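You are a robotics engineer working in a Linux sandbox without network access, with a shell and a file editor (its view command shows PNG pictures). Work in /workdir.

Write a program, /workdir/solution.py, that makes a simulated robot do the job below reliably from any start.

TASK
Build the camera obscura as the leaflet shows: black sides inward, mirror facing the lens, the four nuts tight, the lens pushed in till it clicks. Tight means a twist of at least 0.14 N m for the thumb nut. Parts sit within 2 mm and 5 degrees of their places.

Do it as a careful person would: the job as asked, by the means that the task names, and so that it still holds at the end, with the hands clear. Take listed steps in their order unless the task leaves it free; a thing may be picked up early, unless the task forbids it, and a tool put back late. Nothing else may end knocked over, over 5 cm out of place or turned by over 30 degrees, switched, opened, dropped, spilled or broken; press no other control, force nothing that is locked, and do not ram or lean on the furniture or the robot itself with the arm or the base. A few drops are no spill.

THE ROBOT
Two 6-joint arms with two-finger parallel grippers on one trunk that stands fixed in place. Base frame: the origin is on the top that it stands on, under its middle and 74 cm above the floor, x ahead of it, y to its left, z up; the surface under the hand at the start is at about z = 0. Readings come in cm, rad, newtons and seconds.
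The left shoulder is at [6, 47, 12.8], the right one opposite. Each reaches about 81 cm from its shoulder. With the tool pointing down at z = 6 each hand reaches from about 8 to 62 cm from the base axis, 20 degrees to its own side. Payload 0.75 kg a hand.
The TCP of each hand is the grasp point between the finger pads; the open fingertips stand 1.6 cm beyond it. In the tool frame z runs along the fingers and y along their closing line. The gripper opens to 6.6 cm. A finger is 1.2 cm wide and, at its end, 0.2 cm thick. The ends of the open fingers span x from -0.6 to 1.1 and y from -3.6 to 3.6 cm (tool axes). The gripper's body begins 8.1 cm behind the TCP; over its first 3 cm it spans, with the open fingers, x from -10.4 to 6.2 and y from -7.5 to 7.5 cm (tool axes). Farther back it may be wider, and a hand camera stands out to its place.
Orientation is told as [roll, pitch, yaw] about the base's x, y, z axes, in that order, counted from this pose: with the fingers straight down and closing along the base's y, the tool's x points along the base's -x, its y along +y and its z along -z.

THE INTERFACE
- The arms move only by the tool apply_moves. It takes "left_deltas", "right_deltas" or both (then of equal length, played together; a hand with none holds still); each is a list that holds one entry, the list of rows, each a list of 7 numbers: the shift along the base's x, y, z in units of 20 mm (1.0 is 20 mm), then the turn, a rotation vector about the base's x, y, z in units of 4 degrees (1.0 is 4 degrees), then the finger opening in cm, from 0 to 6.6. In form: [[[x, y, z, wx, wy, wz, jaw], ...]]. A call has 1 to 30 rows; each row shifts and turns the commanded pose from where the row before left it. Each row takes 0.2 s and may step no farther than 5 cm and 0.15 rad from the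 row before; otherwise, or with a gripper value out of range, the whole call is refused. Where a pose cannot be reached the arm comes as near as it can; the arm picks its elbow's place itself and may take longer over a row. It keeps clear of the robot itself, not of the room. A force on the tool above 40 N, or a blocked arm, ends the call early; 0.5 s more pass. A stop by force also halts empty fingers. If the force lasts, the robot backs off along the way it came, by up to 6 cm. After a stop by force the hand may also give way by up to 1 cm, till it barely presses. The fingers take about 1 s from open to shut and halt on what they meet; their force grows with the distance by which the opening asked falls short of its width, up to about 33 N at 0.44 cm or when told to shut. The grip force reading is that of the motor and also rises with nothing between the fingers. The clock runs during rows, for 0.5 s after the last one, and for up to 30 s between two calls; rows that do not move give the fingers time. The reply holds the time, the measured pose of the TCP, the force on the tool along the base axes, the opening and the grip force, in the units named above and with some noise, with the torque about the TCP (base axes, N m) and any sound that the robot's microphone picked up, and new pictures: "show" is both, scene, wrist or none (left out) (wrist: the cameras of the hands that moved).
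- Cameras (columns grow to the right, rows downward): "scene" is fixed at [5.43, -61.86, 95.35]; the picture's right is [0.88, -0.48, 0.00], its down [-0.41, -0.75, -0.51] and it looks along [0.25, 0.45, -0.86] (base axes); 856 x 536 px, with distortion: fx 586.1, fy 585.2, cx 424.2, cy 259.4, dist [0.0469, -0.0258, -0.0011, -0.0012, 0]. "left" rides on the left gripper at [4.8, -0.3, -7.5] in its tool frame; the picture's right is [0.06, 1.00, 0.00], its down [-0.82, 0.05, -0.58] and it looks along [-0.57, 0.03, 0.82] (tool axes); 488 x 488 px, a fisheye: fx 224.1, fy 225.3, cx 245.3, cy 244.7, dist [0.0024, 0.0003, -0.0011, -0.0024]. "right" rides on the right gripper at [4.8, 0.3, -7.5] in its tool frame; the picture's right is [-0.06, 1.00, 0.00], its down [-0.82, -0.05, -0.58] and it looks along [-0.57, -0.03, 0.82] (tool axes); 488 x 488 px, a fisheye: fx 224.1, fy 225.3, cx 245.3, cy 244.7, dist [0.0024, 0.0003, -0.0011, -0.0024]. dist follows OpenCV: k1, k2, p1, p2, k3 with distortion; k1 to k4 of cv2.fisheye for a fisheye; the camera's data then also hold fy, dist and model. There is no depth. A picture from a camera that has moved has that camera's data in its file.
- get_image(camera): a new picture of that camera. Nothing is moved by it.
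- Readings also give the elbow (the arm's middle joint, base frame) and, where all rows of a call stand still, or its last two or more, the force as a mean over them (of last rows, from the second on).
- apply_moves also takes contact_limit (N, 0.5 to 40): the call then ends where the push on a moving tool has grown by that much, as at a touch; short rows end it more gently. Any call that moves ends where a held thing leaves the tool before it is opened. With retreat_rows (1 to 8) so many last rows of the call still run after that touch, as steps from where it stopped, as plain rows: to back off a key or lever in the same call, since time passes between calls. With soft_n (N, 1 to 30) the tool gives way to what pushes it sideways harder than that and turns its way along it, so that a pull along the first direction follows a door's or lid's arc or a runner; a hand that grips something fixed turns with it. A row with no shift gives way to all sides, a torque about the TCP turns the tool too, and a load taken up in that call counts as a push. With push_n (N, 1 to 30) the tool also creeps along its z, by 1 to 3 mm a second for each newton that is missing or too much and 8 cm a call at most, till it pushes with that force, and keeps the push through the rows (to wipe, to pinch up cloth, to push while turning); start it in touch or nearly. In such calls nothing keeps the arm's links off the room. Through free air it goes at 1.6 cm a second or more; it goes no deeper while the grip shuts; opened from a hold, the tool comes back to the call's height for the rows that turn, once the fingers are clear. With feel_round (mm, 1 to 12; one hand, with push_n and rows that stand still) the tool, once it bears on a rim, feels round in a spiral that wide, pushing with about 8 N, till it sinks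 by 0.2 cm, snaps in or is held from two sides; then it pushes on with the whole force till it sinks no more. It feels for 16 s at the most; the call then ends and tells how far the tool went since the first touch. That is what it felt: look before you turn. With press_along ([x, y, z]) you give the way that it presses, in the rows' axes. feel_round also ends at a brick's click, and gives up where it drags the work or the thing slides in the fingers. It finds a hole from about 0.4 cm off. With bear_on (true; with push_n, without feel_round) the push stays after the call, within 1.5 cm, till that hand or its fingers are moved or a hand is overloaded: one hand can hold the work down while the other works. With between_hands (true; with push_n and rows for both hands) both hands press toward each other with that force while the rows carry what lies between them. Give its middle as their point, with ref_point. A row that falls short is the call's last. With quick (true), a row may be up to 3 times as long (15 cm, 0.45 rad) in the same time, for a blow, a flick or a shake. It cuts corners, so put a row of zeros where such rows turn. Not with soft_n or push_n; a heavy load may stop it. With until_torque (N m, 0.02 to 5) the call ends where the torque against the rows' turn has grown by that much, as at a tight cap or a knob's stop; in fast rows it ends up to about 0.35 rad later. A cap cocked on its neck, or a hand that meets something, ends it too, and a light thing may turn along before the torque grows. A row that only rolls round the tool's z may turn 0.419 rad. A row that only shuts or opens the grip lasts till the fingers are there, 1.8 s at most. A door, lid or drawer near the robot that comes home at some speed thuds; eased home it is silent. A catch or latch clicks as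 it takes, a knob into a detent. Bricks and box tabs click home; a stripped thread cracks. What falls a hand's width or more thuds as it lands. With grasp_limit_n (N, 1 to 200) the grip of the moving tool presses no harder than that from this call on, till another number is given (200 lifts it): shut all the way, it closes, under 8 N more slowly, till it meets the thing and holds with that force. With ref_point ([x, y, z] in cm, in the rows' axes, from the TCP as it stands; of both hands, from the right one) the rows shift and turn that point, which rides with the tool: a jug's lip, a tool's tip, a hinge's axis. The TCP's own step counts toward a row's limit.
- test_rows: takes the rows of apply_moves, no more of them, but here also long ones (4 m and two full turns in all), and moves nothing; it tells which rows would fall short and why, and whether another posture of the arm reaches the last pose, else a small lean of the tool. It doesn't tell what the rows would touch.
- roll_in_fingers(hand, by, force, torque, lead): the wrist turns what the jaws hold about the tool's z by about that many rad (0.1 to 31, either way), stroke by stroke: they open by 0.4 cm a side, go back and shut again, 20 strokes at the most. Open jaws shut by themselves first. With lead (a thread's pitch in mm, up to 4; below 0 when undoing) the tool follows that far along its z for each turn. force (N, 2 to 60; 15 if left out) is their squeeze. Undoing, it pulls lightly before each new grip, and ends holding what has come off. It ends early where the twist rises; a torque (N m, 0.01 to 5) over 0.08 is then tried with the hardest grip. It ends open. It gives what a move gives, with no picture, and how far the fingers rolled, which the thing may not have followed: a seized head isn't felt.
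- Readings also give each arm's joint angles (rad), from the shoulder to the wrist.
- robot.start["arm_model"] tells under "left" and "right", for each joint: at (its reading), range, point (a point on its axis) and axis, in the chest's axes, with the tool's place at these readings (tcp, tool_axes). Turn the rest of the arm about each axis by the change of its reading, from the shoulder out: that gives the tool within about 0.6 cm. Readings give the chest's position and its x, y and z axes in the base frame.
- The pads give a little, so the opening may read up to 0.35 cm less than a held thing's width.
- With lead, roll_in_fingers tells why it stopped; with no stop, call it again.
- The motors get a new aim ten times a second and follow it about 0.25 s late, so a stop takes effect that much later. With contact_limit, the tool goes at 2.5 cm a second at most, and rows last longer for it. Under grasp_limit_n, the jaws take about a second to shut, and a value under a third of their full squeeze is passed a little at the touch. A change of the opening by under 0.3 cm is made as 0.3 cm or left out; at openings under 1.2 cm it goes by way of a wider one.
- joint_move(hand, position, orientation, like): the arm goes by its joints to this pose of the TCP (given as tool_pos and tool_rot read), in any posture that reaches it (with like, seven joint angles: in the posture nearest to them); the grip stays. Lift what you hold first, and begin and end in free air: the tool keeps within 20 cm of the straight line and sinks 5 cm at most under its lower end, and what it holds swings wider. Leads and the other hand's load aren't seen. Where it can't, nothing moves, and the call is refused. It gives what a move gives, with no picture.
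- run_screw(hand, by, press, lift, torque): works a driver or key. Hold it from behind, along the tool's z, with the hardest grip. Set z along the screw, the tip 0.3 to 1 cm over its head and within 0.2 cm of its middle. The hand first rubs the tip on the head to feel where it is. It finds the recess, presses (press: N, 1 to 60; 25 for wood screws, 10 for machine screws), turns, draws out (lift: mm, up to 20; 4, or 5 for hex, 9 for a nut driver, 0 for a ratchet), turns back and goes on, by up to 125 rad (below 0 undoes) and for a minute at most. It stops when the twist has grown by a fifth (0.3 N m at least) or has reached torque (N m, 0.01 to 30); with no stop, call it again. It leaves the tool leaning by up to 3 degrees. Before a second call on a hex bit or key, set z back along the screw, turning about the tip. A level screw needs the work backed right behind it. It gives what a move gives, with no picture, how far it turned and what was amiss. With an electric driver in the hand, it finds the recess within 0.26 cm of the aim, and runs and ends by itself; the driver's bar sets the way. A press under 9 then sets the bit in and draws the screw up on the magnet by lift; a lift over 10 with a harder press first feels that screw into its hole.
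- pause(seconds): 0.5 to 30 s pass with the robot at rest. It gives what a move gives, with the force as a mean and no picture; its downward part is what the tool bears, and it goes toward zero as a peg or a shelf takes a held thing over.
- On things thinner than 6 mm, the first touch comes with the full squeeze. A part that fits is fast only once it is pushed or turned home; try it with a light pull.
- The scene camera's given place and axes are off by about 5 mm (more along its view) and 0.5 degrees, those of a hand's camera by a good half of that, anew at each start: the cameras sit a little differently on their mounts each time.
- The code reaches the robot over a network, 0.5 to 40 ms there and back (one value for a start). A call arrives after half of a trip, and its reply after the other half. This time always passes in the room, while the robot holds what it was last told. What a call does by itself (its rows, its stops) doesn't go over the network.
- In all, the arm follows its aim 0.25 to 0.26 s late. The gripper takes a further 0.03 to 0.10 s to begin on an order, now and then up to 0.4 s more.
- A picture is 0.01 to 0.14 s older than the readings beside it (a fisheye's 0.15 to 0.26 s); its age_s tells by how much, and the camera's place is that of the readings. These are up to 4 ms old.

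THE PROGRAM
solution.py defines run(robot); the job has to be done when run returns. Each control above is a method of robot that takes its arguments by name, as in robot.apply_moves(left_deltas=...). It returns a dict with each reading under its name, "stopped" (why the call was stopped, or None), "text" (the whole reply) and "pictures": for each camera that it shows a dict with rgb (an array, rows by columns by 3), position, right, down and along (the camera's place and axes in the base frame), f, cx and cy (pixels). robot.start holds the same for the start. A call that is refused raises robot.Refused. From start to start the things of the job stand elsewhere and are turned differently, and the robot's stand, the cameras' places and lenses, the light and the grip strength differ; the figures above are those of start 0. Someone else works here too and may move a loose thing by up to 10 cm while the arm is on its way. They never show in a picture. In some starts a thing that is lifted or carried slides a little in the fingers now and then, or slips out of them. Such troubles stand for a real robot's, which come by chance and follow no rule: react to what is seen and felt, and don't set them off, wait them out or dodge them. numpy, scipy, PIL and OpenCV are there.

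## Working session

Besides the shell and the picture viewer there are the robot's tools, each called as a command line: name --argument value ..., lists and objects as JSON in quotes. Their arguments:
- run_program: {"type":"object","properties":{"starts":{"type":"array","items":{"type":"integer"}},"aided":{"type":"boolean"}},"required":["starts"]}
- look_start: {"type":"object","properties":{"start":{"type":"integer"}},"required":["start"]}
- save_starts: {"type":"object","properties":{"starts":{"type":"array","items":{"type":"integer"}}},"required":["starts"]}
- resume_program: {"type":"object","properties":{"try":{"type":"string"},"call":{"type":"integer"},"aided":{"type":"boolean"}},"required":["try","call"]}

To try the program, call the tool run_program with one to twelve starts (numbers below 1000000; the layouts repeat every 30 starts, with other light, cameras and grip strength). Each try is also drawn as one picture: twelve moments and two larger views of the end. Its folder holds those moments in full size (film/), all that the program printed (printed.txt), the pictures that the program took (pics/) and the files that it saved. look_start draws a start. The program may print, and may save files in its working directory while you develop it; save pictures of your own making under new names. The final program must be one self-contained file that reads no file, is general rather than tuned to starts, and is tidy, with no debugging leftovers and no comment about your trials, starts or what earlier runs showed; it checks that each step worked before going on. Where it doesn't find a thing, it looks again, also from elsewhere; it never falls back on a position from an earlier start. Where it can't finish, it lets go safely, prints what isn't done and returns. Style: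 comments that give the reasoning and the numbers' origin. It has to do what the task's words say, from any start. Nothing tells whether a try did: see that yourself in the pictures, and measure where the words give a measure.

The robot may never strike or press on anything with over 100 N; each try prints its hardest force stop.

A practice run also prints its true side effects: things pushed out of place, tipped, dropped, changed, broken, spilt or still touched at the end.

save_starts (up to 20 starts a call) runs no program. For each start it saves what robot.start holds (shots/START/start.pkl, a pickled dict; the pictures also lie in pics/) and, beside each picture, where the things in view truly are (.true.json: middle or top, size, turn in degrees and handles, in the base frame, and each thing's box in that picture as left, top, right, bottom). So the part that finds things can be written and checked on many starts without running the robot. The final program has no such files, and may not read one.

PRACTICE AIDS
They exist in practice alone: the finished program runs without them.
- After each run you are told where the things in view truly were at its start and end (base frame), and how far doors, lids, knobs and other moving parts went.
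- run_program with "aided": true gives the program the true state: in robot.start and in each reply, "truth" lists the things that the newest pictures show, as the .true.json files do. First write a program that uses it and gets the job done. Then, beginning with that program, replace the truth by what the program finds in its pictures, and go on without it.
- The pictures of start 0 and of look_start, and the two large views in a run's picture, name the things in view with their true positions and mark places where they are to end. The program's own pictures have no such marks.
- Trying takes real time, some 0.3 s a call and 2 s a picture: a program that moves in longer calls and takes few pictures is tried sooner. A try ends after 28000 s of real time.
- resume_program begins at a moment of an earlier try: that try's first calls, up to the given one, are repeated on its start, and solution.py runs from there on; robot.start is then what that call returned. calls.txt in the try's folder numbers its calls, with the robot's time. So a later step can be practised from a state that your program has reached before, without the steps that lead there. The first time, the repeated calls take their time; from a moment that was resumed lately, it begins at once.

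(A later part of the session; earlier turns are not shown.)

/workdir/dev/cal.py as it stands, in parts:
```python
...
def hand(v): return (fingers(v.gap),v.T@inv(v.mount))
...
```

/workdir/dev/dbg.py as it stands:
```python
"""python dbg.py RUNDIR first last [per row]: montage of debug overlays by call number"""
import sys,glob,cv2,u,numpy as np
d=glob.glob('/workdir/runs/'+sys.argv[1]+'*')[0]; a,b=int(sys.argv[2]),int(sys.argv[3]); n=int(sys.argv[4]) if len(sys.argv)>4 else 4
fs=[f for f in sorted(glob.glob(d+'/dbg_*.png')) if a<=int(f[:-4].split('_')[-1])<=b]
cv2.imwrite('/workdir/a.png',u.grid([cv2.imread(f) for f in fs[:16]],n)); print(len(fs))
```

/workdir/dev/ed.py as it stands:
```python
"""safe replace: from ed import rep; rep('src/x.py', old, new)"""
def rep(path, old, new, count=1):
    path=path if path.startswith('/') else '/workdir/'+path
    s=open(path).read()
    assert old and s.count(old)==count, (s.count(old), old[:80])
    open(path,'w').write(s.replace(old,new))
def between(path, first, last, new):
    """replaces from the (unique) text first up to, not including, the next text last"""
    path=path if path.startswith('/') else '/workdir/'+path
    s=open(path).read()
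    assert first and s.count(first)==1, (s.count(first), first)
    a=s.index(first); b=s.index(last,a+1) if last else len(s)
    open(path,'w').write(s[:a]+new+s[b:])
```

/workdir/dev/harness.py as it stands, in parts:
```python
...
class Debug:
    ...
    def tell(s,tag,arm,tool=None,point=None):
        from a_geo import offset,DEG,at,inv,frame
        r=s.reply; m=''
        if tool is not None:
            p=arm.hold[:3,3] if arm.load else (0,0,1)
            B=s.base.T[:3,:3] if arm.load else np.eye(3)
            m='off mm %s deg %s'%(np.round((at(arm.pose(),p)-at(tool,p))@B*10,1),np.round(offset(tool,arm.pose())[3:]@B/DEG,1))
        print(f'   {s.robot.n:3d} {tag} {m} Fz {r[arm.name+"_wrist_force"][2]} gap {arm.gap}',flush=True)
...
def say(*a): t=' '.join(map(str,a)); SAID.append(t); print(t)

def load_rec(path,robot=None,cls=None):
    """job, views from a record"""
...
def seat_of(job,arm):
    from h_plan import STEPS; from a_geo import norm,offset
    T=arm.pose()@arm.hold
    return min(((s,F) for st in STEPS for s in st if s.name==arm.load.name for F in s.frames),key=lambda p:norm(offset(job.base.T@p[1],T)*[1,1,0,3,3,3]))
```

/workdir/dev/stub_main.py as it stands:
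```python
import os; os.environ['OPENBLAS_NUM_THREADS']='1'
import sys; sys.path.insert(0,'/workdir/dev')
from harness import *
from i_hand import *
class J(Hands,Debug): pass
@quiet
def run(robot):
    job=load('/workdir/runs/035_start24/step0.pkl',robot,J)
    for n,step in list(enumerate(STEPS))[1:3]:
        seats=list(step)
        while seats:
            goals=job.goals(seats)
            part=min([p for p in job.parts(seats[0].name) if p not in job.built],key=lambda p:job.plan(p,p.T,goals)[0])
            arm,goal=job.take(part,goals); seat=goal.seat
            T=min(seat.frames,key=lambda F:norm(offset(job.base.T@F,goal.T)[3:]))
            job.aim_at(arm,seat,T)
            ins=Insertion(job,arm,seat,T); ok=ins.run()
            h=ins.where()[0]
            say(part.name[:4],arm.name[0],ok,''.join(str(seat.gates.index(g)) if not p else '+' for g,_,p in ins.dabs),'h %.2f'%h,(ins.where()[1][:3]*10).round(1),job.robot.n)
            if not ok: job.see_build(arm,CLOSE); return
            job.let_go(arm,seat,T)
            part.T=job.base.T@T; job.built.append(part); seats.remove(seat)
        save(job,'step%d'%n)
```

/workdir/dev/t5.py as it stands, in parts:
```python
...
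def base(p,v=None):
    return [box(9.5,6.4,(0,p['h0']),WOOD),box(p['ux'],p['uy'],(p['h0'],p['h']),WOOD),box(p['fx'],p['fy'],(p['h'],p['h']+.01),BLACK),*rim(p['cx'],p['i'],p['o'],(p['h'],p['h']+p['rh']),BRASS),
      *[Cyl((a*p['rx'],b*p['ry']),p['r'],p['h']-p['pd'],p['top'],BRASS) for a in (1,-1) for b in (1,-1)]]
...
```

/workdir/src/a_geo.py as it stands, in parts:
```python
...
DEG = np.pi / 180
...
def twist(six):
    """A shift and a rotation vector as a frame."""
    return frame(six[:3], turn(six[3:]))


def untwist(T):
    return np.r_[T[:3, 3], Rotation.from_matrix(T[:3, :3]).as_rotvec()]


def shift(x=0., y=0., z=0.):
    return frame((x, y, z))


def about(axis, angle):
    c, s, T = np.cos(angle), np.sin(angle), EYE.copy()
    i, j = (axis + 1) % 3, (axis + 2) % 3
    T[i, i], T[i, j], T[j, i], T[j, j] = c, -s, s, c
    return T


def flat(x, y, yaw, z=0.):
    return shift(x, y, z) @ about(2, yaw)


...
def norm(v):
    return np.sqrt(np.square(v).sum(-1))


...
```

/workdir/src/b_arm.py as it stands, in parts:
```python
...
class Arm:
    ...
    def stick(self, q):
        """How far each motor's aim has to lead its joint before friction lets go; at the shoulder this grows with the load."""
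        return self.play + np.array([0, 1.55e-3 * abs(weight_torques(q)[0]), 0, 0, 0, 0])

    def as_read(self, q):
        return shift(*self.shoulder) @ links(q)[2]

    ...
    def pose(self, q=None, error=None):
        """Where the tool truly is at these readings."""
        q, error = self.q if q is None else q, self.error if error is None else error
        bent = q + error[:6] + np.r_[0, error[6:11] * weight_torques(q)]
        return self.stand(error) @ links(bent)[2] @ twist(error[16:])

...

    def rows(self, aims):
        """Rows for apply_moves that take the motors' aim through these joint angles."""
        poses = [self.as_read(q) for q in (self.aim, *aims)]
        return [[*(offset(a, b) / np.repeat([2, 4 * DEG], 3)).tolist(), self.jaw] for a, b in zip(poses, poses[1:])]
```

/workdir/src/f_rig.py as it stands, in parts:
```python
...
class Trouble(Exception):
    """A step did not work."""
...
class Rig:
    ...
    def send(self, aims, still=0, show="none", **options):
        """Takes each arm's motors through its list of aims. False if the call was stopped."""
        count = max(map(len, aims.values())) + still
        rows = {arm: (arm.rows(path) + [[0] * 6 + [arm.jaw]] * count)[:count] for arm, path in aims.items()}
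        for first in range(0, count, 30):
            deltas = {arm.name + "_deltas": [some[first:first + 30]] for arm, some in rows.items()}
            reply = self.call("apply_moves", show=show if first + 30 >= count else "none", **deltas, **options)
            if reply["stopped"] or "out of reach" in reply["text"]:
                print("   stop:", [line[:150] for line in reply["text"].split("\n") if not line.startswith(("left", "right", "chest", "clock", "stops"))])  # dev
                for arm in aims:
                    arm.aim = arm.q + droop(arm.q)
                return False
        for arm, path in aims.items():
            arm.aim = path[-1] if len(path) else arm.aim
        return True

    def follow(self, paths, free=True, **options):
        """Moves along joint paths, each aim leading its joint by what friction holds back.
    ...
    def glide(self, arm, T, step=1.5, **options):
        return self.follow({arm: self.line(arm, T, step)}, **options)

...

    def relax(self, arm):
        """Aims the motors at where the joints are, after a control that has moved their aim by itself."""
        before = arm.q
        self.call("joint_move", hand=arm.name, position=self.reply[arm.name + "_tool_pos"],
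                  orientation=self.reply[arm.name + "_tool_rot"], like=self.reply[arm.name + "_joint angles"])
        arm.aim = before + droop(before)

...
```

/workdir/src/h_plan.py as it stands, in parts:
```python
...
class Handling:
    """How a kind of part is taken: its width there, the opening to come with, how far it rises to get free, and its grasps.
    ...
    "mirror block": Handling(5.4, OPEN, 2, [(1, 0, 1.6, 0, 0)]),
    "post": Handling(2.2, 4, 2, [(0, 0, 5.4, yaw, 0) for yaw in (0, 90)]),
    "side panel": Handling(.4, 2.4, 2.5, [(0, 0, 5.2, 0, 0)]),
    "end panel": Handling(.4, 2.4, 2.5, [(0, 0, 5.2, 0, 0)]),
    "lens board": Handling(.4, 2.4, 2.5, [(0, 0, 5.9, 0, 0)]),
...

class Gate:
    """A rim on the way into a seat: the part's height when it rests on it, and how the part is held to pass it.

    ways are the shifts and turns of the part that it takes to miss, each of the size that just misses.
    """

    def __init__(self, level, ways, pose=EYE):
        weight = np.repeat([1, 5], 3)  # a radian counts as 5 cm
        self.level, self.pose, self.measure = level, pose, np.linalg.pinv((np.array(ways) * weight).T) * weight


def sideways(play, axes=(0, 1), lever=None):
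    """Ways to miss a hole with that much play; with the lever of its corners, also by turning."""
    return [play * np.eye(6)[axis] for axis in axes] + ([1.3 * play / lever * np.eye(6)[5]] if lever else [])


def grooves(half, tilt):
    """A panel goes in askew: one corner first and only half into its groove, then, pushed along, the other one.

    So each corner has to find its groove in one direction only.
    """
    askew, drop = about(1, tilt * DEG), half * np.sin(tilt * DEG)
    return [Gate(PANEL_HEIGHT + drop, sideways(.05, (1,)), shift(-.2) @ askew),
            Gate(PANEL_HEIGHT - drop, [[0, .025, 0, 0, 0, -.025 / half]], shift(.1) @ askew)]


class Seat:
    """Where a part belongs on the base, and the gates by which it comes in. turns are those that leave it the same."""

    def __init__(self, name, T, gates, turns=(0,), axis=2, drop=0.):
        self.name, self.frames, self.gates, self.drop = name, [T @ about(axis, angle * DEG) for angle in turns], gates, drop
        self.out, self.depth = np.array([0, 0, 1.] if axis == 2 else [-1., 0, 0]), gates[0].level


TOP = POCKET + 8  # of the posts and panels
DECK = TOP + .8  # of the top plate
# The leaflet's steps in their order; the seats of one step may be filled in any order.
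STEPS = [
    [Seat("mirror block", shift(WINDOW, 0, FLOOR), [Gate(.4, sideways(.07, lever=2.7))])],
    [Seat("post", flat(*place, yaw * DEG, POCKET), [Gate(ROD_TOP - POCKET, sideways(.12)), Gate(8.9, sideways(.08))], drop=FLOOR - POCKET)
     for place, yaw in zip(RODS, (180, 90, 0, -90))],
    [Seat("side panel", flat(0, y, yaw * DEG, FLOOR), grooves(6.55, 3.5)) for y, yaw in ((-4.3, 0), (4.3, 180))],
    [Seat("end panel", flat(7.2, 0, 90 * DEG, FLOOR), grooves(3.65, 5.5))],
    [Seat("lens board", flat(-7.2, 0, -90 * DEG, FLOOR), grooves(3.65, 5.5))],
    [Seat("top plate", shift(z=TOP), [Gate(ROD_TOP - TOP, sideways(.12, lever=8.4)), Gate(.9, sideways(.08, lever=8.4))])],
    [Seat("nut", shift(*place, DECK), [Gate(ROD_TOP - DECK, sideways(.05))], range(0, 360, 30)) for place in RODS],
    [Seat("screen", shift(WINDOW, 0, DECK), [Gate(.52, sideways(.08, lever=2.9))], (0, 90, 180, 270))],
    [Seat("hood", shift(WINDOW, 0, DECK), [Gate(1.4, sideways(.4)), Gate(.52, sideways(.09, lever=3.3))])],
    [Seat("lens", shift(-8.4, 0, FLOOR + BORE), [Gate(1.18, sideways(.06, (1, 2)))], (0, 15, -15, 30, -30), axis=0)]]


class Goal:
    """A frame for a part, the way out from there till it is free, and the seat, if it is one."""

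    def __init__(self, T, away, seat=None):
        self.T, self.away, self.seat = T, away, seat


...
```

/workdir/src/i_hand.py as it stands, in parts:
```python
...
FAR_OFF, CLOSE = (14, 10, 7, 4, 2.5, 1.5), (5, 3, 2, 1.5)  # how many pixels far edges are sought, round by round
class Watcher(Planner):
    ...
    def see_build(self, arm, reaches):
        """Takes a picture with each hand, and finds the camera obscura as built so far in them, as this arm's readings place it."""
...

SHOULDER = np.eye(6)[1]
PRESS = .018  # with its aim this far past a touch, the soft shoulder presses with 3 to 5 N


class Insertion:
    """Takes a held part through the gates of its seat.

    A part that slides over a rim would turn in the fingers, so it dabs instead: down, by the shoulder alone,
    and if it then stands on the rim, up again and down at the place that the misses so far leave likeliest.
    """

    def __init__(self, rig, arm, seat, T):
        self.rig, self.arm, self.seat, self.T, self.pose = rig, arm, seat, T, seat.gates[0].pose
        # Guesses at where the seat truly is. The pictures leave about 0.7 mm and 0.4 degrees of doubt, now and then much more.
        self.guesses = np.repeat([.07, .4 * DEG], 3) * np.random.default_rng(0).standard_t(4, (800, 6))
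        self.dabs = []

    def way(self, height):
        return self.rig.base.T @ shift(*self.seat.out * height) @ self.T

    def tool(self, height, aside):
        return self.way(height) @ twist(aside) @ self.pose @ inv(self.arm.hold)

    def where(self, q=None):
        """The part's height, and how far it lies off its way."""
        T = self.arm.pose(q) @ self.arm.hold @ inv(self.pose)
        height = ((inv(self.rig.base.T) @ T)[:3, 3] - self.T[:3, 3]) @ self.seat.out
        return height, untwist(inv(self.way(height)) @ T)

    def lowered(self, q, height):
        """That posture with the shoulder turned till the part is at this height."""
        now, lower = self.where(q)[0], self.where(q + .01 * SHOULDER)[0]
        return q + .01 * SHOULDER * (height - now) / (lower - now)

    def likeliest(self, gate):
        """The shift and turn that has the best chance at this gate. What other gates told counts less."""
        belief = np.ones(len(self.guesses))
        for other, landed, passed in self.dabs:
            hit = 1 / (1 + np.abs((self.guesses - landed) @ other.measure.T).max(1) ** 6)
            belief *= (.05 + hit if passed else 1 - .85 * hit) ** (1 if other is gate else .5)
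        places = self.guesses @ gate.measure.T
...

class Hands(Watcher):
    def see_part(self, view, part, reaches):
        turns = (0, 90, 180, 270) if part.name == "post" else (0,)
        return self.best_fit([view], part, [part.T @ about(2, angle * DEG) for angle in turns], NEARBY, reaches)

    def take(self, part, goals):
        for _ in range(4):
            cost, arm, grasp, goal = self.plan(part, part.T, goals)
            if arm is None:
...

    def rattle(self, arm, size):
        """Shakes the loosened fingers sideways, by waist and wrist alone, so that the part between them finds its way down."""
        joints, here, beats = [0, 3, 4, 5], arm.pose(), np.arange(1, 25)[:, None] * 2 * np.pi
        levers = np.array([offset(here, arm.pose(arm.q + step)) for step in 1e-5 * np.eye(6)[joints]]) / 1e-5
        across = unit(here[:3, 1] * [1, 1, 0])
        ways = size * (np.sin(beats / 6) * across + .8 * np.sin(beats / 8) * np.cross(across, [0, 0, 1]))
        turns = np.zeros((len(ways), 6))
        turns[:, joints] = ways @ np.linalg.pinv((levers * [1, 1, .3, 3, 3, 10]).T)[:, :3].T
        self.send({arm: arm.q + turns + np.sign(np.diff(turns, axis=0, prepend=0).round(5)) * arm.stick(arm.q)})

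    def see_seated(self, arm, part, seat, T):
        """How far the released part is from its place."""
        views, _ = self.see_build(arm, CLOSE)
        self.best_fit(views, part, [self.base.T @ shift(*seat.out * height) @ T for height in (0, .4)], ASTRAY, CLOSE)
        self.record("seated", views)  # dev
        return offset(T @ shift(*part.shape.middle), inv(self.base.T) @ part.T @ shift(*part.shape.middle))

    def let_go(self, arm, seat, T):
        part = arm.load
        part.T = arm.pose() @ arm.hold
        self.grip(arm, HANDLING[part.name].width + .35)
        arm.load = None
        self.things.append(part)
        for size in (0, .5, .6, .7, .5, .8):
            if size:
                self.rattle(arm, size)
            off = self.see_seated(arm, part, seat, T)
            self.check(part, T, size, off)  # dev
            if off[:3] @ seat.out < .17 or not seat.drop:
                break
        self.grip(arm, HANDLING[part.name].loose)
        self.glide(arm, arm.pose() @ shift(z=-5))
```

```bash
cd /workdir
python - <<'EOF'
import sys; sys.path.insert(0,'/workdir/dev')
from ed import *
between('src/h_plan.py',"class Gate:","class Seat:",'''class Gate:
    """A rim on the way into a seat: the part's height when it rests on it, and how the part is held to pass it.

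    ways are the shifts and turns of the part in which the opening is sought, each of the size of a stroke.
    """

    def __init__(self, level, ways, pose=EYE):
        self.level, self.ways, self.pose = level, np.array(ways), pose


STROKE = .5  # the soft joints follow about half of such a quick stroke
X, Y, Z, _, _, YAW = STROKE * np.eye(6)


def grooves(half, tilt):
    """A panel goes in askew: one corner first and only half into its groove, then, pushed along, the other one.

    So each corner has to find its groove in one direction only.
    """
    askew, drop = about(1, tilt * DEG), half * np.sin(tilt * DEG)
    return [Gate(PANEL_HEIGHT + drop, [Y, X / 3], shift(-.2) @ askew),
            Gate(PANEL_HEIGHT - drop, [(Y - YAW / half) / 2, X / 3], shift(.1) @ askew)]


''')
between('src/h_plan.py',"STEPS = [","class Goal:",'''STEPS = [
    [Seat("mirror block", shift(WINDOW, 0, FLOOR), [Gate(.4, [X, Y, YAW / 15])])],
    [Seat("post", flat(*place, yaw * DEG, POCKET), [Gate(ROD_TOP - POCKET, [X, Y]), Gate(ROD_STEP - POCKET, [X, Y])], drop=FLOOR - POCKET)
     for place, yaw in zip(RODS, (180, 90, 0, -90))],
    [Seat("side panel", flat(0, y, yaw * DEG, FLOOR), grooves(6.55, 3.5)) for y, yaw in ((-4.3, 0), (4.3, 180))],
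    [Seat("end panel", flat(7.2, 0, 90 * DEG, FLOOR), grooves(3.65, 5.5))],
    [Seat("lens board", flat(-7.2, 0, -90 * DEG, FLOOR), grooves(3.65, 5.5))],
    [Seat("top plate", shift(z=TOP), [Gate(level - TOP, [X, Y, YAW / 20]) for level in (ROD_TOP, ROD_STEP)])],
    [Seat("nut", shift(*place, DECK), [Gate(ROD_TOP - DECK, [X, Y])], range(0, 360, 30)) for place in RODS],
    [Seat("screen", shift(WINDOW, 0, DECK), [Gate(.52, [X, Y, YAW / 15])], (0, 90, 180, 270))],
    [Seat("hood", shift(WINDOW, 0, DECK), [Gate(level, [X, Y, YAW / 15]) for level in (1.4, .52)])],
    [Seat("lens", shift(-8.4, 0, FLOOR + BORE), [Gate(1.18, [Y, Z])], (0, 15, -15, 30, -30), axis=0)]]


''')
rep('src/h_plan.py',"DECK = TOP + .8  # of the top plate\n","DECK = TOP + .8  # of the top plate\nROD_STEP = 10.3  # a rod is thinner above this height\n")
rep('src/h_plan.py',"[(0, 0, 5.4, yaw, 0) for yaw in (0, 90)]","[(0, 0, z, yaw, cost) for yaw in (0, 90) for z, cost in ((2.5, 0), (5.4, .6))]")
rep('src/h_plan.py','''    "side panel": Handling(.4, 2.4, 2.5, [(0, 0, 5.2, 0, 0)]),
    "end panel": Handling(.4, 2.4, 2.5, [(0, 0, 5.2, 0, 0)]),''','''    "side panel": Handling(.4, 2.4, 2.5, [(0, 0, 3.5, 0, 0), (0, 0, 5.2, 0, .4)]),
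    "end panel": Handling(.4, 2.4, 2.5, [(0, 0, 3.5, 0, 0), (0, 0, 5.2, 0, .4)]),''')
rep('src/f_rig.py',"    def relax(self, arm):",'''    def stroke(self, arm, hold, ways, path=None):
        """Takes the frame that the tool holds so through these small shifts and turns, a row each, by waist and wrist
        alone. Shoulder and elbow are too sticky for it; they may follow a path of their own."""
        joints, here = [0, 3, 4, 5], inv(arm.pose() @ hold)
        levers = np.array([untwist(here @ arm.pose(arm.q + step) @ hold) for step in 1e-5 * np.eye(6)[joints]]) / 1e-5
        weight = np.r_[1, 1, .3, 3, 3, 10]
        aims = np.tile(arm.q, (len(ways), 1)) if path is None else path.copy()
        aims[:, joints] += ways * weight @ np.linalg.pinv(levers * weight)
        return self.send({arm: aims + np.sign(np.diff([arm.q, *aims], axis=0).round(5)) * arm.stick(arm.q)}, 1)

    def relax(self, arm):''')
between('src/i_hand.py',"SHOULDER = np.eye(6)[1]","class Hands(Watcher):",'''SHOULDER = np.eye(6)[1]
PRESS = .01  # with its aim this far past a touch, the soft shoulder presses with 2 to 3 N


class Insertion:
    """Takes a held part through the gates of its seat.

    The arm cannot aim as finely as the seats demand. So the shoulder lets the part down onto each rim ever so
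    lightly while waist and wrist stroke it to and fro, each time in a new direction, till it sinks in.
    """

    def __init__(self, rig, arm, seat, T):
        self.rig, self.arm, self.seat, self.T = rig, arm, seat, T
        self.pose, self.aside, self.strokes = seat.gates[0].pose, np.zeros(6), 0
        self.log = ""  # dev

    def way(self, height):
        return self.rig.base.T @ shift(*self.seat.out * height) @ self.T

    def tool(self, height):
        return self.way(height) @ twist(self.aside) @ self.pose @ inv(self.arm.hold)

    def where(self, q=None):
        """The part's height, and how far it lies off its way."""
        T = self.arm.pose(q) @ self.arm.hold @ inv(self.pose)
        height = ((inv(self.rig.base.T) @ T)[:3, 3] - self.T[:3, 3]) @ self.seat.out
        return height, untwist(inv(self.way(height)) @ T) - self.aside

    def lowered(self, q, height):
        """That posture with the shoulder turned till the part is at this height."""
        now, lower = self.where(q)[0], self.where(q + .01 * SHOULDER)[0]
        return q + .01 * SHOULDER * (height - now) / (lower - now)

    def slide(self, end):
        """Goes straight in to about that height, letting the seat guide the hand. False at a jam."""
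        aim = height = self.where()[0]
        while aim > end + .2 and height < aim + 1:
            aim = max(end, aim - 1.5)
            self.rig.glide(self.arm, self.tool(aim), .5, free=False)
            height = self.where()[0]
            self.rig.tell("   slide %.2f h %.2f" % (aim, height), self.arm, self.tool(height))  # dev
        return height < aim + 1

    def hover(self, rim, **options):
        """Brings the part just over the rim, to where the shoulder alone can let it down."""
        q = self.arm.angles(self.tool(rim))
        if q is None:
            raise Trouble("the seat is out of reach")
        for _ in range(4):
            self.rig.follow({self.arm: np.array([self.lowered(q, rim + .35)])}, **options)
            height, off = self.where()[0], self.where(self.lowered(self.arm.q, rim))[1]
            self.rig.tell("   hover h %.2f %s" % (height, (off * [10, 10, 10, 57, 57, 57]).round(1)), self.arm)  # dev
            if height > rim + .1 and norm(off * [1, 1, 1, 5, 5, 8]) < .13:
                break

    def feel(self, gate):
        """Five strokes while the shoulder comes down onto the rim. Gives the height reached."""
        beats, q = np.arange(20), self.arm.q
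        # Steps of the golden angle never repeat a direction; a third way comes in at a pace of its own.
        angles = (self.strokes + beats // 4) * 2.4
        mix = np.c_[np.cos(angles), np.sin(angles), np.sin(.7 * angles)][:, :len(gate.ways)]
        self.strokes += 5
        path = np.linspace(self.lowered(q, min(gate.level + .1, self.where()[0])), self.lowered(q, gate.level) + PRESS * SHOULDER, len(beats))
        self.rig.stroke(self.arm, self.arm.hold, np.sin((beats[:, None] + 1) * np.pi / 2) * mix @ gate.ways, path)
        self.log += " %.2f" % self.where()[0]  # dev
        self.rig.tell("  gate %.1f feel h %.2f" % (gate.level, self.where()[0]), self.arm, self.tool(self.where()[0]))  # dev
        return self.where()[0]

    def press(self, height, past):
        """Lowers the part by the shoulder to that height and a little past it. Gives the height reached."""
        self.rig.follow({self.arm: np.linspace(self.arm.q, self.lowered(self.arm.q, height) + past * SHOULDER, 3)[1:]}, free=False)
        return self.where()[0]

    def enter(self, gate):
        """True once the part is past this rim."""
        for attempt in range(4):
            height = self.where()[0]
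            if height < gate.level - .25:
                return True
            if attempt == 0 and (height > gate.level + .5 or gate.pose is not self.pose) or attempt == 2:
                self.pose = gate.pose
                self.hover(gate.level, free=gate is self.seat.gates[0])
            if self.feel(gate) > gate.level + .4:  # something else is in the way
                return False
        return self.where()[0] < gate.level - .25

    def run(self):
        """True once the part is home."""
        if not all(self.enter(gate) for gate in self.seat.gates):
            return False
        self.pose, drop = EYE, self.seat.drop
        return self.slide(drop + .3) and self.press(drop, PRESS / 2 if drop else 2.5 * PRESS) < drop + .25


''')
between('src/i_hand.py',"    def rattle(self, arm, size):","    def see_seated(",'''    def rattle(self, arm, size):
        """Shakes the loosened fingers sideways, so that the part between them finds its way down."""
        beats, across = np.arange(1, 25)[:, None] * 2 * np.pi, arm.pose()[:3, 1]
        upright = inv(arm.pose()) @ flat(*arm.pose()[:2, 3], np.arctan2(across[1], across[0]), arm.pose()[2, 3])
        self.stroke(arm, upright, size * (np.sin(beats / 6) * X + .8 * np.sin(beats / 8) * Y))

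''')
rep('src/i_hand.py',"for size in (0, .5, .6, .7, .5, .8):","for size in (0, 1, 1.2, 1.4, 1, 1.6):")
rep('dev/stub_main.py',"''.join(str(seat.gates.index(g)) if not p else '+' for g,_,p in ins.dabs)","ins.log")
rep('dev/stub_main.py',"list(enumerate(STEPS))[1:3]","list(enumerate(STEPS))[1:6]")
EOF
cp dev/stub_main.py solution.py; cd src; python -c "import i_hand"
```

```text
(no output)
```

resume_program --try "035_start24" --call 61 --aided true

```text
start 24: the program ran to its end; ended at 257 s after 34 calls; force stops 0; side effects: none; picture: runs/043_start24/film.png
truly, at the start (base frame, cm): camera base middle [17.8, -8.7, 5.5], turned -102.0 degrees; mirror block middle [27.6, -45.2, 3.1], turned -94.0 degrees; grooved post middle [26.8, 5.2, 4.0], turned 148.0 degrees; grooved post middle [36.1, -16.0, 4.0], turned 80.0 degrees; grooved post middle [13.9, 19.2, 4.0], turned -11.0 degrees; grooved post middle [35.9, 9.7, 4.0], turned -45.0 degrees; side panel middle [7.9, 9.7, 4.6], turned -60.0 degrees; side panel middle [18.5, 13.3, 4.6], turned -90.0 degrees; end panel middle [26.6, 17.8, 4.6], turned -88.0 degrees; lens board middle [6.7, 29.8, 4.6], turned -56.0 degrees; top plate middle [21.8, -31.9, 1.4], turned -165.0 degrees; frosted screen middle [-4.3, -29.0, 0.7], turned -68.0 degrees; viewing hood middle [22.8, -59.9, 2.8], turned -81.0 degrees; thumb nut middle [37.3, -22.9, 0.6], turned 71.0 degrees; thumb nut middle [-1.7, -21.6, 0.6], turned 85.0 degrees; thumb nut middle [30.9, -19.6, 0.6], turned -100.0 degrees
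truly, at the end (base frame, cm): camera base middle [17.8, -8.8, 5.5], turned -103.0 degrees; mirror block middle [17.4, -10.8, 4.9], turned -103.0 degrees; grooved post middle [26.8, 5.2, 4.0], turned 148.0 degrees; grooved post middle [20.4, -16.8, 5.4], turned 77.0 degrees; grooved post middle [13.9, 19.2, 4.0], turned -11.0 degrees; grooved post middle [35.9, 9.7, 4.0], turned -45.0 degrees; side panel middle [7.9, 9.7, 4.6], turned -60.0 degrees; side panel middle [18.5, 13.3, 4.6], turned -90.0 degrees; end panel middle [26.6, 17.8, 4.6], turned -88.0 degrees; lens board middle [6.7, 29.8, 4.6], turned -56.0 degrees; top plate middle [21.8, -31.9, 1.4], turned -165.0 degrees; frosted screen middle [-4.3, -29.0, 0.7], turned -68.0 degrees; viewing hood middle [22.8, -59.9, 2.8], turned -81.0 degrees; thumb nut middle [3.1, -9.7, 0.6], turned 68.0 degrees; thumb nut middle [37.3, -22.9, 0.6], turned 71.0 degrees; thumb nut middle [-1.7, -21.6, 0.6], turned 85.0 degrees
in send
    reply = self.call("apply_moves", show=show if first + 30 >= count else "none", **deltas, **options)
  File "/workdir/src/f_rig.py", line 67, in call
    self.reply = getattr(self.robot, control)(**arguments)
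                 ~~~~~~~~~~~~~~~~~~~~~~~~~~~~^^^^^^^^^^^^^
  File "/workdir/dev/harness.py", line 11, in g
    r=f(**a); s.n+=1
           ~~~~~~~~~~~~^^
Refused: row 3 steps farther than a row can; nothing moved

post r True  9.11 8.62 h 0.48 [-1.8  1.5  0. ] 89
  rattle 0 seen [ 1.4 -0.7  1. ] [ 0. -1. -0.] true z 0.0 tilt 0
```

```bash
cd /workdir; grep -v "^    " runs/043_start24/log.txt | cut -c1-150 | tail -32 | head -24
```

```text
  take post right cost 0.0 lean 0
post r True  9.11 8.62 h 0.48 [-1.8  1.5  0. ] 89
  rattle 0 seen [ 1.4 -0.7  1. ] [ 0. -1. -0.] true z 0.0 tilt 0
Traceback (most recent call last):
  File "/workdir/dev/harness.py", line 70, in run
  File "solution.py", line 14, in run
  File "/workdir/src/i_hand.py", line 201, in take
  File "/workdir/src/f_rig.py", line 251, in look_from
  File "/workdir/src/f_rig.py", line 212, in travel
  File "/workdir/src/f_rig.py", line 99, in follow
  File "/workdir/src/f_rig.py", line 78, in send
  File "/workdir/src/f_rig.py", line 67, in call
  File "/workdir/dev/harness.py", line 11, in g
Refused: row 3 steps farther than a row can; nothing moved
```

```bash
cd /workdir; python - <<'EOF'
import sys; sys.path.insert(0,'/workdir/dev')
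from ed import *
between('src/b_arm.py',"    def rows(self, aims):",None,'''    def rows(self, aims):
        """Rows for apply_moves that take the motors' aim through these joint angles, 5 cm and 0.15 rad a row at most."""
        poses, rows = [self.as_read(q) for q in (self.aim, *aims)], []
        for step in map(offset, poses, poses[1:]):
            pieces = int(max(norm(step[:3]) / 4.9, norm(step[3:]) / .147)) + 1
            rows += [[*(step / pieces / np.repeat([2, 4 * DEG], 3)).tolist(), self.jaw]] * pieces
        return rows
''')
rep('src/f_rig.py','''        count = max(map(len, aims.values())) + still
        rows = {arm: (arm.rows(path) + [[0] * 6 + [arm.jaw]] * count)[:count] for arm, path in aims.items()}
''','''        rows = {arm: arm.rows(path) for arm, path in aims.items()}
        count = max(map(len, rows.values())) + still
        rows = {arm: (some + [[0] * 6 + [arm.jaw]] * count)[:count] for arm, some in rows.items()}
''')
EOF
cd src; python -c "import i_hand"
```

```text
(no output)
```

resume_program --try "035_start24" --call 61 --aided true

```text
start 24: the program ran to its end; ended at 313 s after 58 calls; force stops 0; side effects: obscura post0 is still touched; picture: runs/044_start24/film.png
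truly, at the start (base frame, cm): camera base middle [17.8, -8.7, 5.5], turned -102.0 degrees; mirror block middle [27.6, -45.2, 3.1], turned -94.0 degrees; grooved post middle [26.8, 5.2, 4.0], turned 148.0 degrees; grooved post middle [36.1, -16.0, 4.0], turned 80.0 degrees; grooved post middle [13.9, 19.2, 4.0], turned -11.0 degrees; grooved post middle [35.9, 9.7, 4.0], turned -45.0 degrees; side panel middle [7.9, 9.7, 4.6], turned -60.0 degrees; side panel middle [18.5, 13.3, 4.6], turned -90.0 degrees; end panel middle [26.6, 17.8, 4.6], turned -88.0 degrees; lens board middle [6.7, 29.8, 4.6], turned -56.0 degrees; top plate middle [21.8, -31.9, 1.4], turned -165.0 degrees; frosted screen middle [-4.3, -29.0, 0.7], turned -68.0 degrees; viewing hood middle [22.8, -59.9, 2.8], turned -81.0 degrees; thumb nut middle [37.3, -22.9, 0.6], turned 71.0 degrees; thumb nut middle [-1.7, -21.6, 0.6], turned 85.0 degrees; thumb nut middle [30.9, -19.6, 0.6], turned -100.0 degrees
truly, at the end (base frame, cm): camera base middle [17.8, -8.7, 5.5], turned -102.0 degrees; mirror block middle [17.5, -10.7, 4.9], turned -102.0 degrees; grooved post middle [23.3, -2.8, 15.0], turned 168.0 degrees; grooved post middle [20.5, -16.6, 5.4], turned 78.0 degrees; grooved post middle [13.9, 19.2, 4.0], turned -11.0 degrees; grooved post middle [35.9, 9.7, 4.0], turned -45.0 degrees; side panel middle [7.9, 9.7, 4.6], turned -60.0 degrees; side panel middle [18.5, 13.3, 4.6], turned -90.0 degrees; end panel middle [26.6, 17.8, 4.6], turned -88.0 degrees; lens board middle [6.7, 29.8, 4.6], turned -56.0 degrees; top plate middle [21.8, -31.9, 1.4], turned -165.0 degrees; frosted screen middle [-4.3, -29.0, 0.7], turned -68.0 degrees; viewing hood middle [22.8, -59.9, 2.8], turned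 -81.0 degrees; thumb nut middle [3.1, -9.7, 0.6], turned 68.0 degrees; thumb nut middle [-1.7, -21.6, 0.6], turned 85.0 degrees; lens barrel middle [39.5, -41.7, 2.6], turned 33.0 degrees
post r True  9.12 8.54 h 0.27 [-0.3  0.5 -0. ] 87
  rattle 0 seen [ 0.7 -0.4  1.1] [ 0. -1. -0.] true z 0.0 tilt 0
post l False  9.63 9.63 9.62 9.65 h 9.65 [2.  2.3 0. ] 118
```

```bash
cd /workdir; tail -28 runs/044_start24/log.txt | cut -c1-150; cd dev; python dbg.py 044 100 125 4
```

```text
    79   gate 9.6 feel h 9.12 off mm [-1.1 -0.5  0. ] deg [ 0.  -0.3  0.2] Fz 0.5 gap 2.13
    80   gate 8.9 feel h 8.54 off mm [-1.3 -0.4  0. ] deg [ 0.  -1.   0.3] Fz 0.8 gap 2.13
    81    slide 7.04 h 7.01 off mm [-0.8 -0.3  0. ] deg [-0.1  0.2  0. ] Fz 1.7 gap 2.13
    82    slide 5.54 h 5.55 off mm [-0.6 -0.5  0. ] deg [0.2 0.3 0. ] Fz 4.6 gap 2.13
    83    slide 4.04 h 3.96 off mm [-0.2 -0.6  0. ] deg [0.2 0.5 0.1] Fz 4.9 gap 2.13
    84    slide 2.54 h 2.45 off mm [-0.1 -0.6  0. ] deg [0.1 0.3 0.1] Fz 4.3 gap 2.13
    85    slide 1.04 h 0.99 off mm [ 0.2 -0.8 -0. ] deg [0.1 0.3 0.1] Fz 5.0 gap 2.13
    86    slide 0.70 h 0.78 off mm [-0.4 -0.3 -0. ] deg [-0.   0.3  0.2] Fz 2.7 gap 2.13
post r True  9.12 8.54 h 0.27 [-0.3  0.5 -0. ] 87
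    89 build 0.63 mm [ 0.3  0.2 -0.2] deg [ 0.   0.  -0.1]
    89 post 0.47 0.35 mm [-0.5 -1.2  1.1] deg [-0.8 -0.1 -0.1]
  rattle 0 seen [ 0.7 -0.4  1.1] [ 0. -1. -0.] true z 0.0 tilt 0
    94 post 0.68 0.78 0.69 0.61 mm [-0.4  0.9  0.4] deg [-0.4  0.1 90. ]
    96 post 0.91 0.81 0.67 0.74 mm [-0.1 -1.3 -0.2] deg [0.  0.  0.7]
  take post left cost 0.2 lean 15
    98 post 0.90 0.81 0.69 0.77 mm [-0.2 -0.   0.5] deg [ 0.  0. -0.]
   102 at grasp off mm [-0.2  0.4  0.2] deg [-0.2 -0.2  0.1] Fz -0.9 gap 3.99
   103 shut off mm [-0.1 -0.5  0.6] deg [-0.3 -0.1  0.2] Fz 0.8 gap 2.1
   109 build 0.69 mm [ 0.1 -0.6  0.3] deg [-0.  -0.  -0.1]
   112 build 0.70 mm [-0.1 -0.1  0.1] deg [-0. -0. -0.]
   113    hover h 10.03 [ 0.6  0.6  0.  -0.3 -0.3  0. ]  Fz 0.3 gap 2.1
   114   gate 9.6 feel h 9.63 off mm [ 2.9 -1.9  0. ] deg [-0.2  0.1 -0.1] Fz 5.0 gap 2.1
   115   gate 9.6 feel h 9.63 off mm [ 4.5 -3.2  0. ] deg [-0.5  0.  -0.1] Fz 5.8 gap 2.1
   116    hover h 9.86 [ 0.2  0.6  0.   0.2  0.1 -0.2]  Fz 1.2 gap 2.1
   117   gate 9.6 feel h 9.62 off mm [ 1.  -1.7  0. ] deg [-0.  -0.2 -0.3] Fz 5.7 gap 2.1
   118   gate 9.6 feel h 9.65 off mm [ 2.3 -2.   0. ] deg [-0.2 -0.4 -0.2] Fz 10.5 gap 2.1
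post l False  9.63 9.63 9.62 9.65 h 9.65 [2.  2.3 0. ] 118
   119 build 0.69 mm [-0.  -0.1 -0.1] deg [-0.  -0.   0.1]
6
```

View /workdir/a.png

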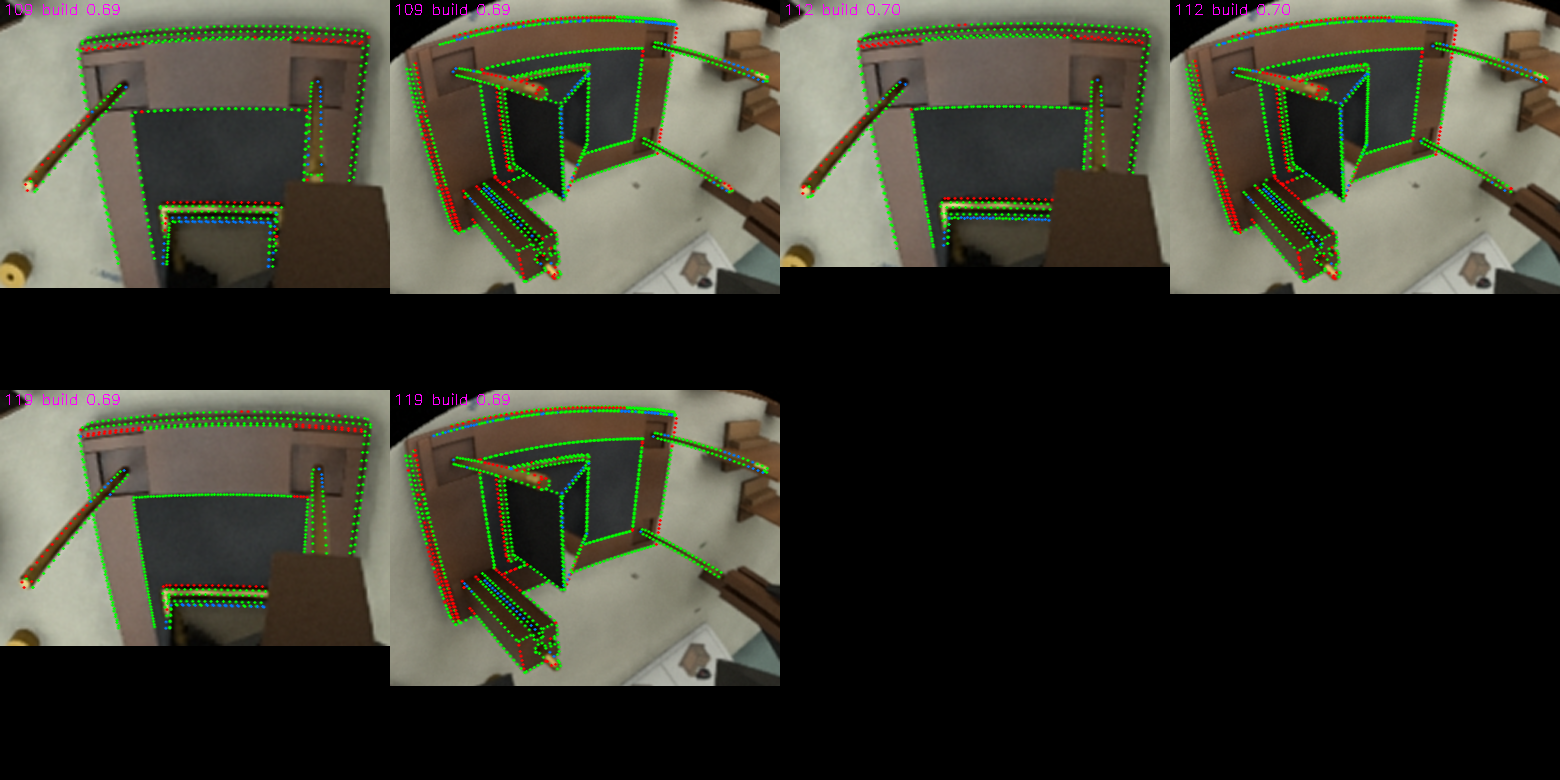

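```bash
cd /workdir; cat > solution.py <<'EOF'
import os; os.environ['OPENBLAS_NUM_THREADS']='1'
import sys; sys.path.insert(0,'/workdir/dev')
from harness import *
from i_hand import *
class J(Hands,Debug): pass
def feel(ins,gate,A0,A1,p0,p1,rows,per):
    beats=np.arange(rows); q=ins.arm.q
    angles=(ins.strokes+beats//per)*2.4; ins.strokes+=rows//per
    mix=np.c_[np.cos(angles),np.sin(angles)]*np.linspace(A0,A1,rows)[:,None]/.5
    r=ins.lowered(q,gate.level); path=np.linspace(r+p0*SHOULDER,r+p1*SHOULDER,rows); path[:,1]=np.maximum(path[:,1],q[1]+1e-4*(1+beats))
    ins.rig.stroke(ins.arm,ins.arm.hold,np.sin((beats[:,None]+1)*2*np.pi/per)*mix@gate.ways,path)
    return ins.where()[0]
@quiet
def run(robot):
    job,views=load_rec(REC,robot,J)
    arm=[a for a in job.arms if a.load][0]; seat,T=seat_of(job,arm)
    ins=Insertion(job,arm,seat,T); gate=seat.gates[0]
    dice=np.random.default_rng(0); R={}
    V=[(.5,.5,-.002,.010,20,4),(.4,.9,-.008,.008,28,4),(.3,.6,-.008,.008,30,6),(.8,.8,-.006,.004,28,4),(.25,.25,-.008,.004,28,4)]
    for n in range(30):
        a=dice.uniform(0,6.3); e=(.05,.2)[n//5%2]; ins.aside=np.r_[e*np.cos(a),e*np.sin(a),0,0,0,0]; v=V[n%5]
        job.glide(arm,shift(z=10.3-ins.where()[0])@arm.pose(),free=False)
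        ins.hover(9.6); over=ins.where()[1]+ins.aside
        h=feel(ins,gate,*v); off=ins.where()[1]+ins.aside
        R.setdefault(v,[]).append('%.2f(%.0f,%.0f>%.0f,%.0f)'%(h,*over[:2]*10,*off[:2]*10))
    for v in R: say(v,*R[v])
REC='044_start24/rec_0112*'
EOF
```

```text
(no output)
```

resume_program --try "044_start24" --call 112

```text
start 24: the program ran to its end; ended at 538 s after 121 calls; force stops 0; side effects: obscura post0 is still touched; picture: runs/045_start24/film.png
truly, at the start (base frame, cm): camera base middle [17.8, -8.7, 5.5], turned -102.0 degrees; mirror block middle [27.6, -45.2, 3.1], turned -94.0 degrees; grooved post middle [26.8, 5.2, 4.0], turned 148.0 degrees; grooved post middle [36.1, -16.0, 4.0], turned 80.0 degrees; grooved post middle [13.9, 19.2, 4.0], turned -11.0 degrees; grooved post middle [35.9, 9.7, 4.0], turned -45.0 degrees; side panel middle [7.9, 9.7, 4.6], turned -60.0 degrees; side panel middle [18.5, 13.3, 4.6], turned -90.0 degrees; end panel middle [26.6, 17.8, 4.6], turned -88.0 degrees; lens board middle [6.7, 29.8, 4.6], turned -56.0 degrees; top plate middle [21.8, -31.9, 1.4], turned -165.0 degrees; frosted screen middle [-4.3, -29.0, 0.7], turned -68.0 degrees; viewing hood middle [22.8, -59.9, 2.8], turned -81.0 degrees; thumb nut middle [37.3, -22.9, 0.6], turned 71.0 degrees; thumb nut middle [-1.7, -21.6, 0.6], turned 85.0 degrees; thumb nut middle [30.9, -19.6, 0.6], turned -100.0 degrees
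truly, at the end (base frame, cm): camera base middle [18.3, -8.2, 5.5], turned -100.0 degrees; mirror block middle [18.0, -10.2, 4.9], turned -100.0 degrees; grooved post middle [23.6, -2.8, 14.8], turned 168.0 degrees; grooved post middle [21.2, -16.0, 5.4], turned 80.0 degrees; grooved post middle [13.9, 19.2, 4.0], turned -11.0 degrees; grooved post middle [35.9, 9.7, 4.0], turned -45.0 degrees; side panel middle [7.9, 9.7, 4.6], turned -60.0 degrees; side panel middle [18.5, 13.3, 4.6], turned -90.0 degrees; end panel middle [26.6, 17.8, 4.6], turned -88.0 degrees; lens board middle [6.7, 29.8, 4.6], turned -56.0 degrees; top plate middle [21.8, -31.9, 1.4], turned -165.0 degrees; frosted screen middle [-4.3, -29.0, 0.7], turned -68.0 degrees; viewing hood middle [22.8, -59.9, 2.8], turned -81.0 degrees; thumb nut middle [3.1, -9.7, 0.6], turned 68.0 degrees; thumb nut middle [-1.7, -21.6, 0.6], turned 85.0 degrees; lens barrel middle [39.5, -41.7, 2.6], turned 33.0 degrees
(0.5, 0.5, -0.002, 0.01, 20, 4) 9.11(-0,-1>-0,-1) 9.35(1,-1>-2,-2) 9.09(-1,-1>-1,-2) 9.58(1,1>2,4) 9.01(1,-0>0,-0) 8.97(-2,1>-2,0)
(0.4, 0.9, -0.008, 0.008, 28, 4) 8.83(-0,-0>-1,-0) 9.09(-2,-2>-3,-1) 9.59(1,0>-1,2) 9.12(2,-2>-1,-3) 9.01(-0,-0>0,-1) 9.50(2,0>-0,-0)
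(0.3, 0.6, -0.008, 0.008, 30, 6) 9.62(1,1>1,3) 9.11(0,-2>-2,-2) 8.91(-1,-1>-2,-2) 9.47(-2,0>-2,0) 9.00(-0,-1>-1,-0) 9.27(2,-0>1,-2)
(0.8, 0.8, -0.006, 0.004, 28, 4) 8.86(-0,0>-2,-0) 9.35(-2,-2>-1,-2) 9.09(1,1>-0,-3) 9.52(-1,2>-1,2) 9.24(-1,-0>0,-2) 9.51(-1,-2>-3,-1)
(0.25, 0.25, -0.008, 0.004, 28, 4) 9.63(0,0>0,0) 9.59(2,-1>3,-1) 9.58(-0,1>-0,1) 9.10(-2,2>-1,1) 9.47(-0,1>-1,1) 9.36(-1,-2>-1,-1)
```

```bash
cd /workdir
python - <<'EOF'
import sys; sys.path.insert(0,'/workdir/dev')
from ed import *
between('src/i_hand.py',"    def feel(self, gate):","class Hands(Watcher):",'''    def feel(self, gate, end):
        """Six growing strokes while the shoulder comes down, its aim to that height. Gives the height reached."""
        beats, q = np.arange(24), self.arm.q
        angles = (self.strokes + beats // 4) * GOLDEN
        mix = np.c_[np.cos(angles), np.sin(angles), np.sin(.7 * angles)][:, :len(gate.ways)]
        sizes = np.sin((beats + 1) * np.pi / 2) * np.linspace(.9, 1.5, len(beats))
        self.strokes += 6
        path = np.linspace(self.lowered(q, min(end + PRESS + .2, self.where()[0] - .01)), self.lowered(q, end), len(beats))
        self.rig.stroke(self.arm, self.arm.hold, sizes[:, None] * mix @ gate.ways, path)
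        self.log += " %.2f" % self.where()[0]  # dev
        self.rig.tell("  gate %.1f feel h %.2f" % (gate.level, self.where()[0]), self.arm, self.tool(self.where()[0]))  # dev
        return self.where()[0]

    def press(self, height):
        """Takes the shoulder's aim down to that height. Gives the height reached."""
        self.rig.follow({self.arm: np.linspace(self.arm.q, self.lowered(self.arm.q, height), 3)[1:]}, free=False)
        return self.where()[0]

    def run(self):
        """True once the part is home."""
        rims, misses, height = {gate: gate.level for gate in self.seat.gates}, 0, self.where()[0]
        while open_gates := [gate for gate in rims if height > rims[gate] - .3]:
            gate, rim = open_gates[0], rims[open_gates[0]]
            if misses == 8:
                return False
            if misses % 2 == 0 and misses:
                self.rig.see_build(self.arm, CLOSE)
            if height > rim + .6 or height < rim + .1 or gate.pose is not self.pose:
                self.pose = gate.pose
                self.hover(rim, free=gate is self.seat.gates[0])
            height = self.feel(gate, rim - PRESS)
            if rim - .3 < height < rim - .08:  # either the rim is lower than thought, or the part has only just gone in
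                height = self.feel(gate, rim - 2 * PRESS)
            if height > gate.level + .35:  # it has slid in the fingers, or something else is in the way
                return False
            if height > rim - .3:
                # Under the push a leaning hand creeps, so the next try begins on the other side, and a little way round.
                misses, rims[gate], crept = misses + 1, height, self.where()[1] * [1, 1, 0, 0, 0, 0]
                self.aside = .35 * np.array([np.cos(misses * GOLDEN), np.sin(misses * GOLDEN)]) @ gate.ways[:2] - .4 * crept
        self.pose, drop = EYE, self.seat.drop
        return self.slide(drop + .3) and self.press(drop - PRESS * (.5 if drop else 2)) < drop + .25


''')
rep('src/i_hand.py',"PRESS = .01  # with its aim this far past a touch, the soft shoulder presses with 2 to 3 N\n","PRESS = .5  # with its aim this far past a touch, the soft shoulder presses with 2 to 4 N\nGOLDEN = 2.4  # steps of this angle never repeat a direction\n")
EOF
cp dev/stub_main.py solution.py; cd src; python -c "import i_hand"
```

```text
(no output)
```

resume_program --try "035_start24" --call 61 --aided true

```text
start 24: the program ran to its end; ended at 320 s after 62 calls; force stops 0; side effects: obscura post0 is still touched; picture: runs/046_start24/film.png
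truly, at the start (base frame, cm): camera base middle [17.8, -8.7, 5.5], turned -102.0 degrees; mirror block middle [27.6, -45.2, 3.1], turned -94.0 degrees; grooved post middle [26.8, 5.2, 4.0], turned 148.0 degrees; grooved post middle [36.1, -16.0, 4.0], turned 80.0 degrees; grooved post middle [13.9, 19.2, 4.0], turned -11.0 degrees; grooved post middle [35.9, 9.7, 4.0], turned -45.0 degrees; side panel middle [7.9, 9.7, 4.6], turned -60.0 degrees; side panel middle [18.5, 13.3, 4.6], turned -90.0 degrees; end panel middle [26.6, 17.8, 4.6], turned -88.0 degrees; lens board middle [6.7, 29.8, 4.6], turned -56.0 degrees; top plate middle [21.8, -31.9, 1.4], turned -165.0 degrees; frosted screen middle [-4.3, -29.0, 0.7], turned -68.0 degrees; viewing hood middle [22.8, -59.9, 2.8], turned -81.0 degrees; thumb nut middle [37.3, -22.9, 0.6], turned 71.0 degrees; thumb nut middle [-1.7, -21.6, 0.6], turned 85.0 degrees; thumb nut middle [30.9, -19.6, 0.6], turned -100.0 degrees
truly, at the end (base frame, cm): camera base middle [18.1, -8.8, 5.5], turned -103.0 degrees; mirror block middle [17.7, -10.7, 4.9], turned -103.0 degrees; grooved post middle [23.8, -2.6, 6.1], turned 168.0 degrees; grooved post middle [20.7, -16.7, 5.4], turned 77.0 degrees; grooved post middle [13.9, 19.2, 4.0], turned -11.0 degrees; side panel middle [7.9, 9.7, 4.6], turned -60.0 degrees; side panel middle [18.5, 13.3, 4.6], turned -90.0 degrees; end panel middle [26.6, 17.8, 4.6], turned -88.0 degrees; lens board middle [6.7, 29.8, 4.6], turned -56.0 degrees; top plate middle [21.8, -31.9, 1.4], turned -165.0 degrees; frosted screen middle [-4.3, -29.0, 0.7], turned -68.0 degrees; viewing hood middle [22.8, -59.9, 2.8], turned -81.0 degrees; thumb nut middle [37.3, -22.9, 0.6], turned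 71.0 degrees; thumb nut middle [-1.7, -21.6, 0.6], turned 85.0 degrees; thumb nut middle [30.9, -19.6, 0.6], turned -100.0 degrees; lens barrel middle [39.5, -41.7, 2.6], turned 33.0 degrees
post r True  8.80 8.13 h 0.34 [-0.5 -0.7 -0. ] 86
  rattle 0 seen [1.3 0.1 5.1] [-0. -2. -0.] true z 0.4 tilt 1
  rattle 1 seen [ 1.6 -0.3  1.4] [-0. -1. -0.] true z 0.0 tilt 0
post l False  9.06 8.49 h 0.77 [-2.  -0.9 -0. ] 122
```

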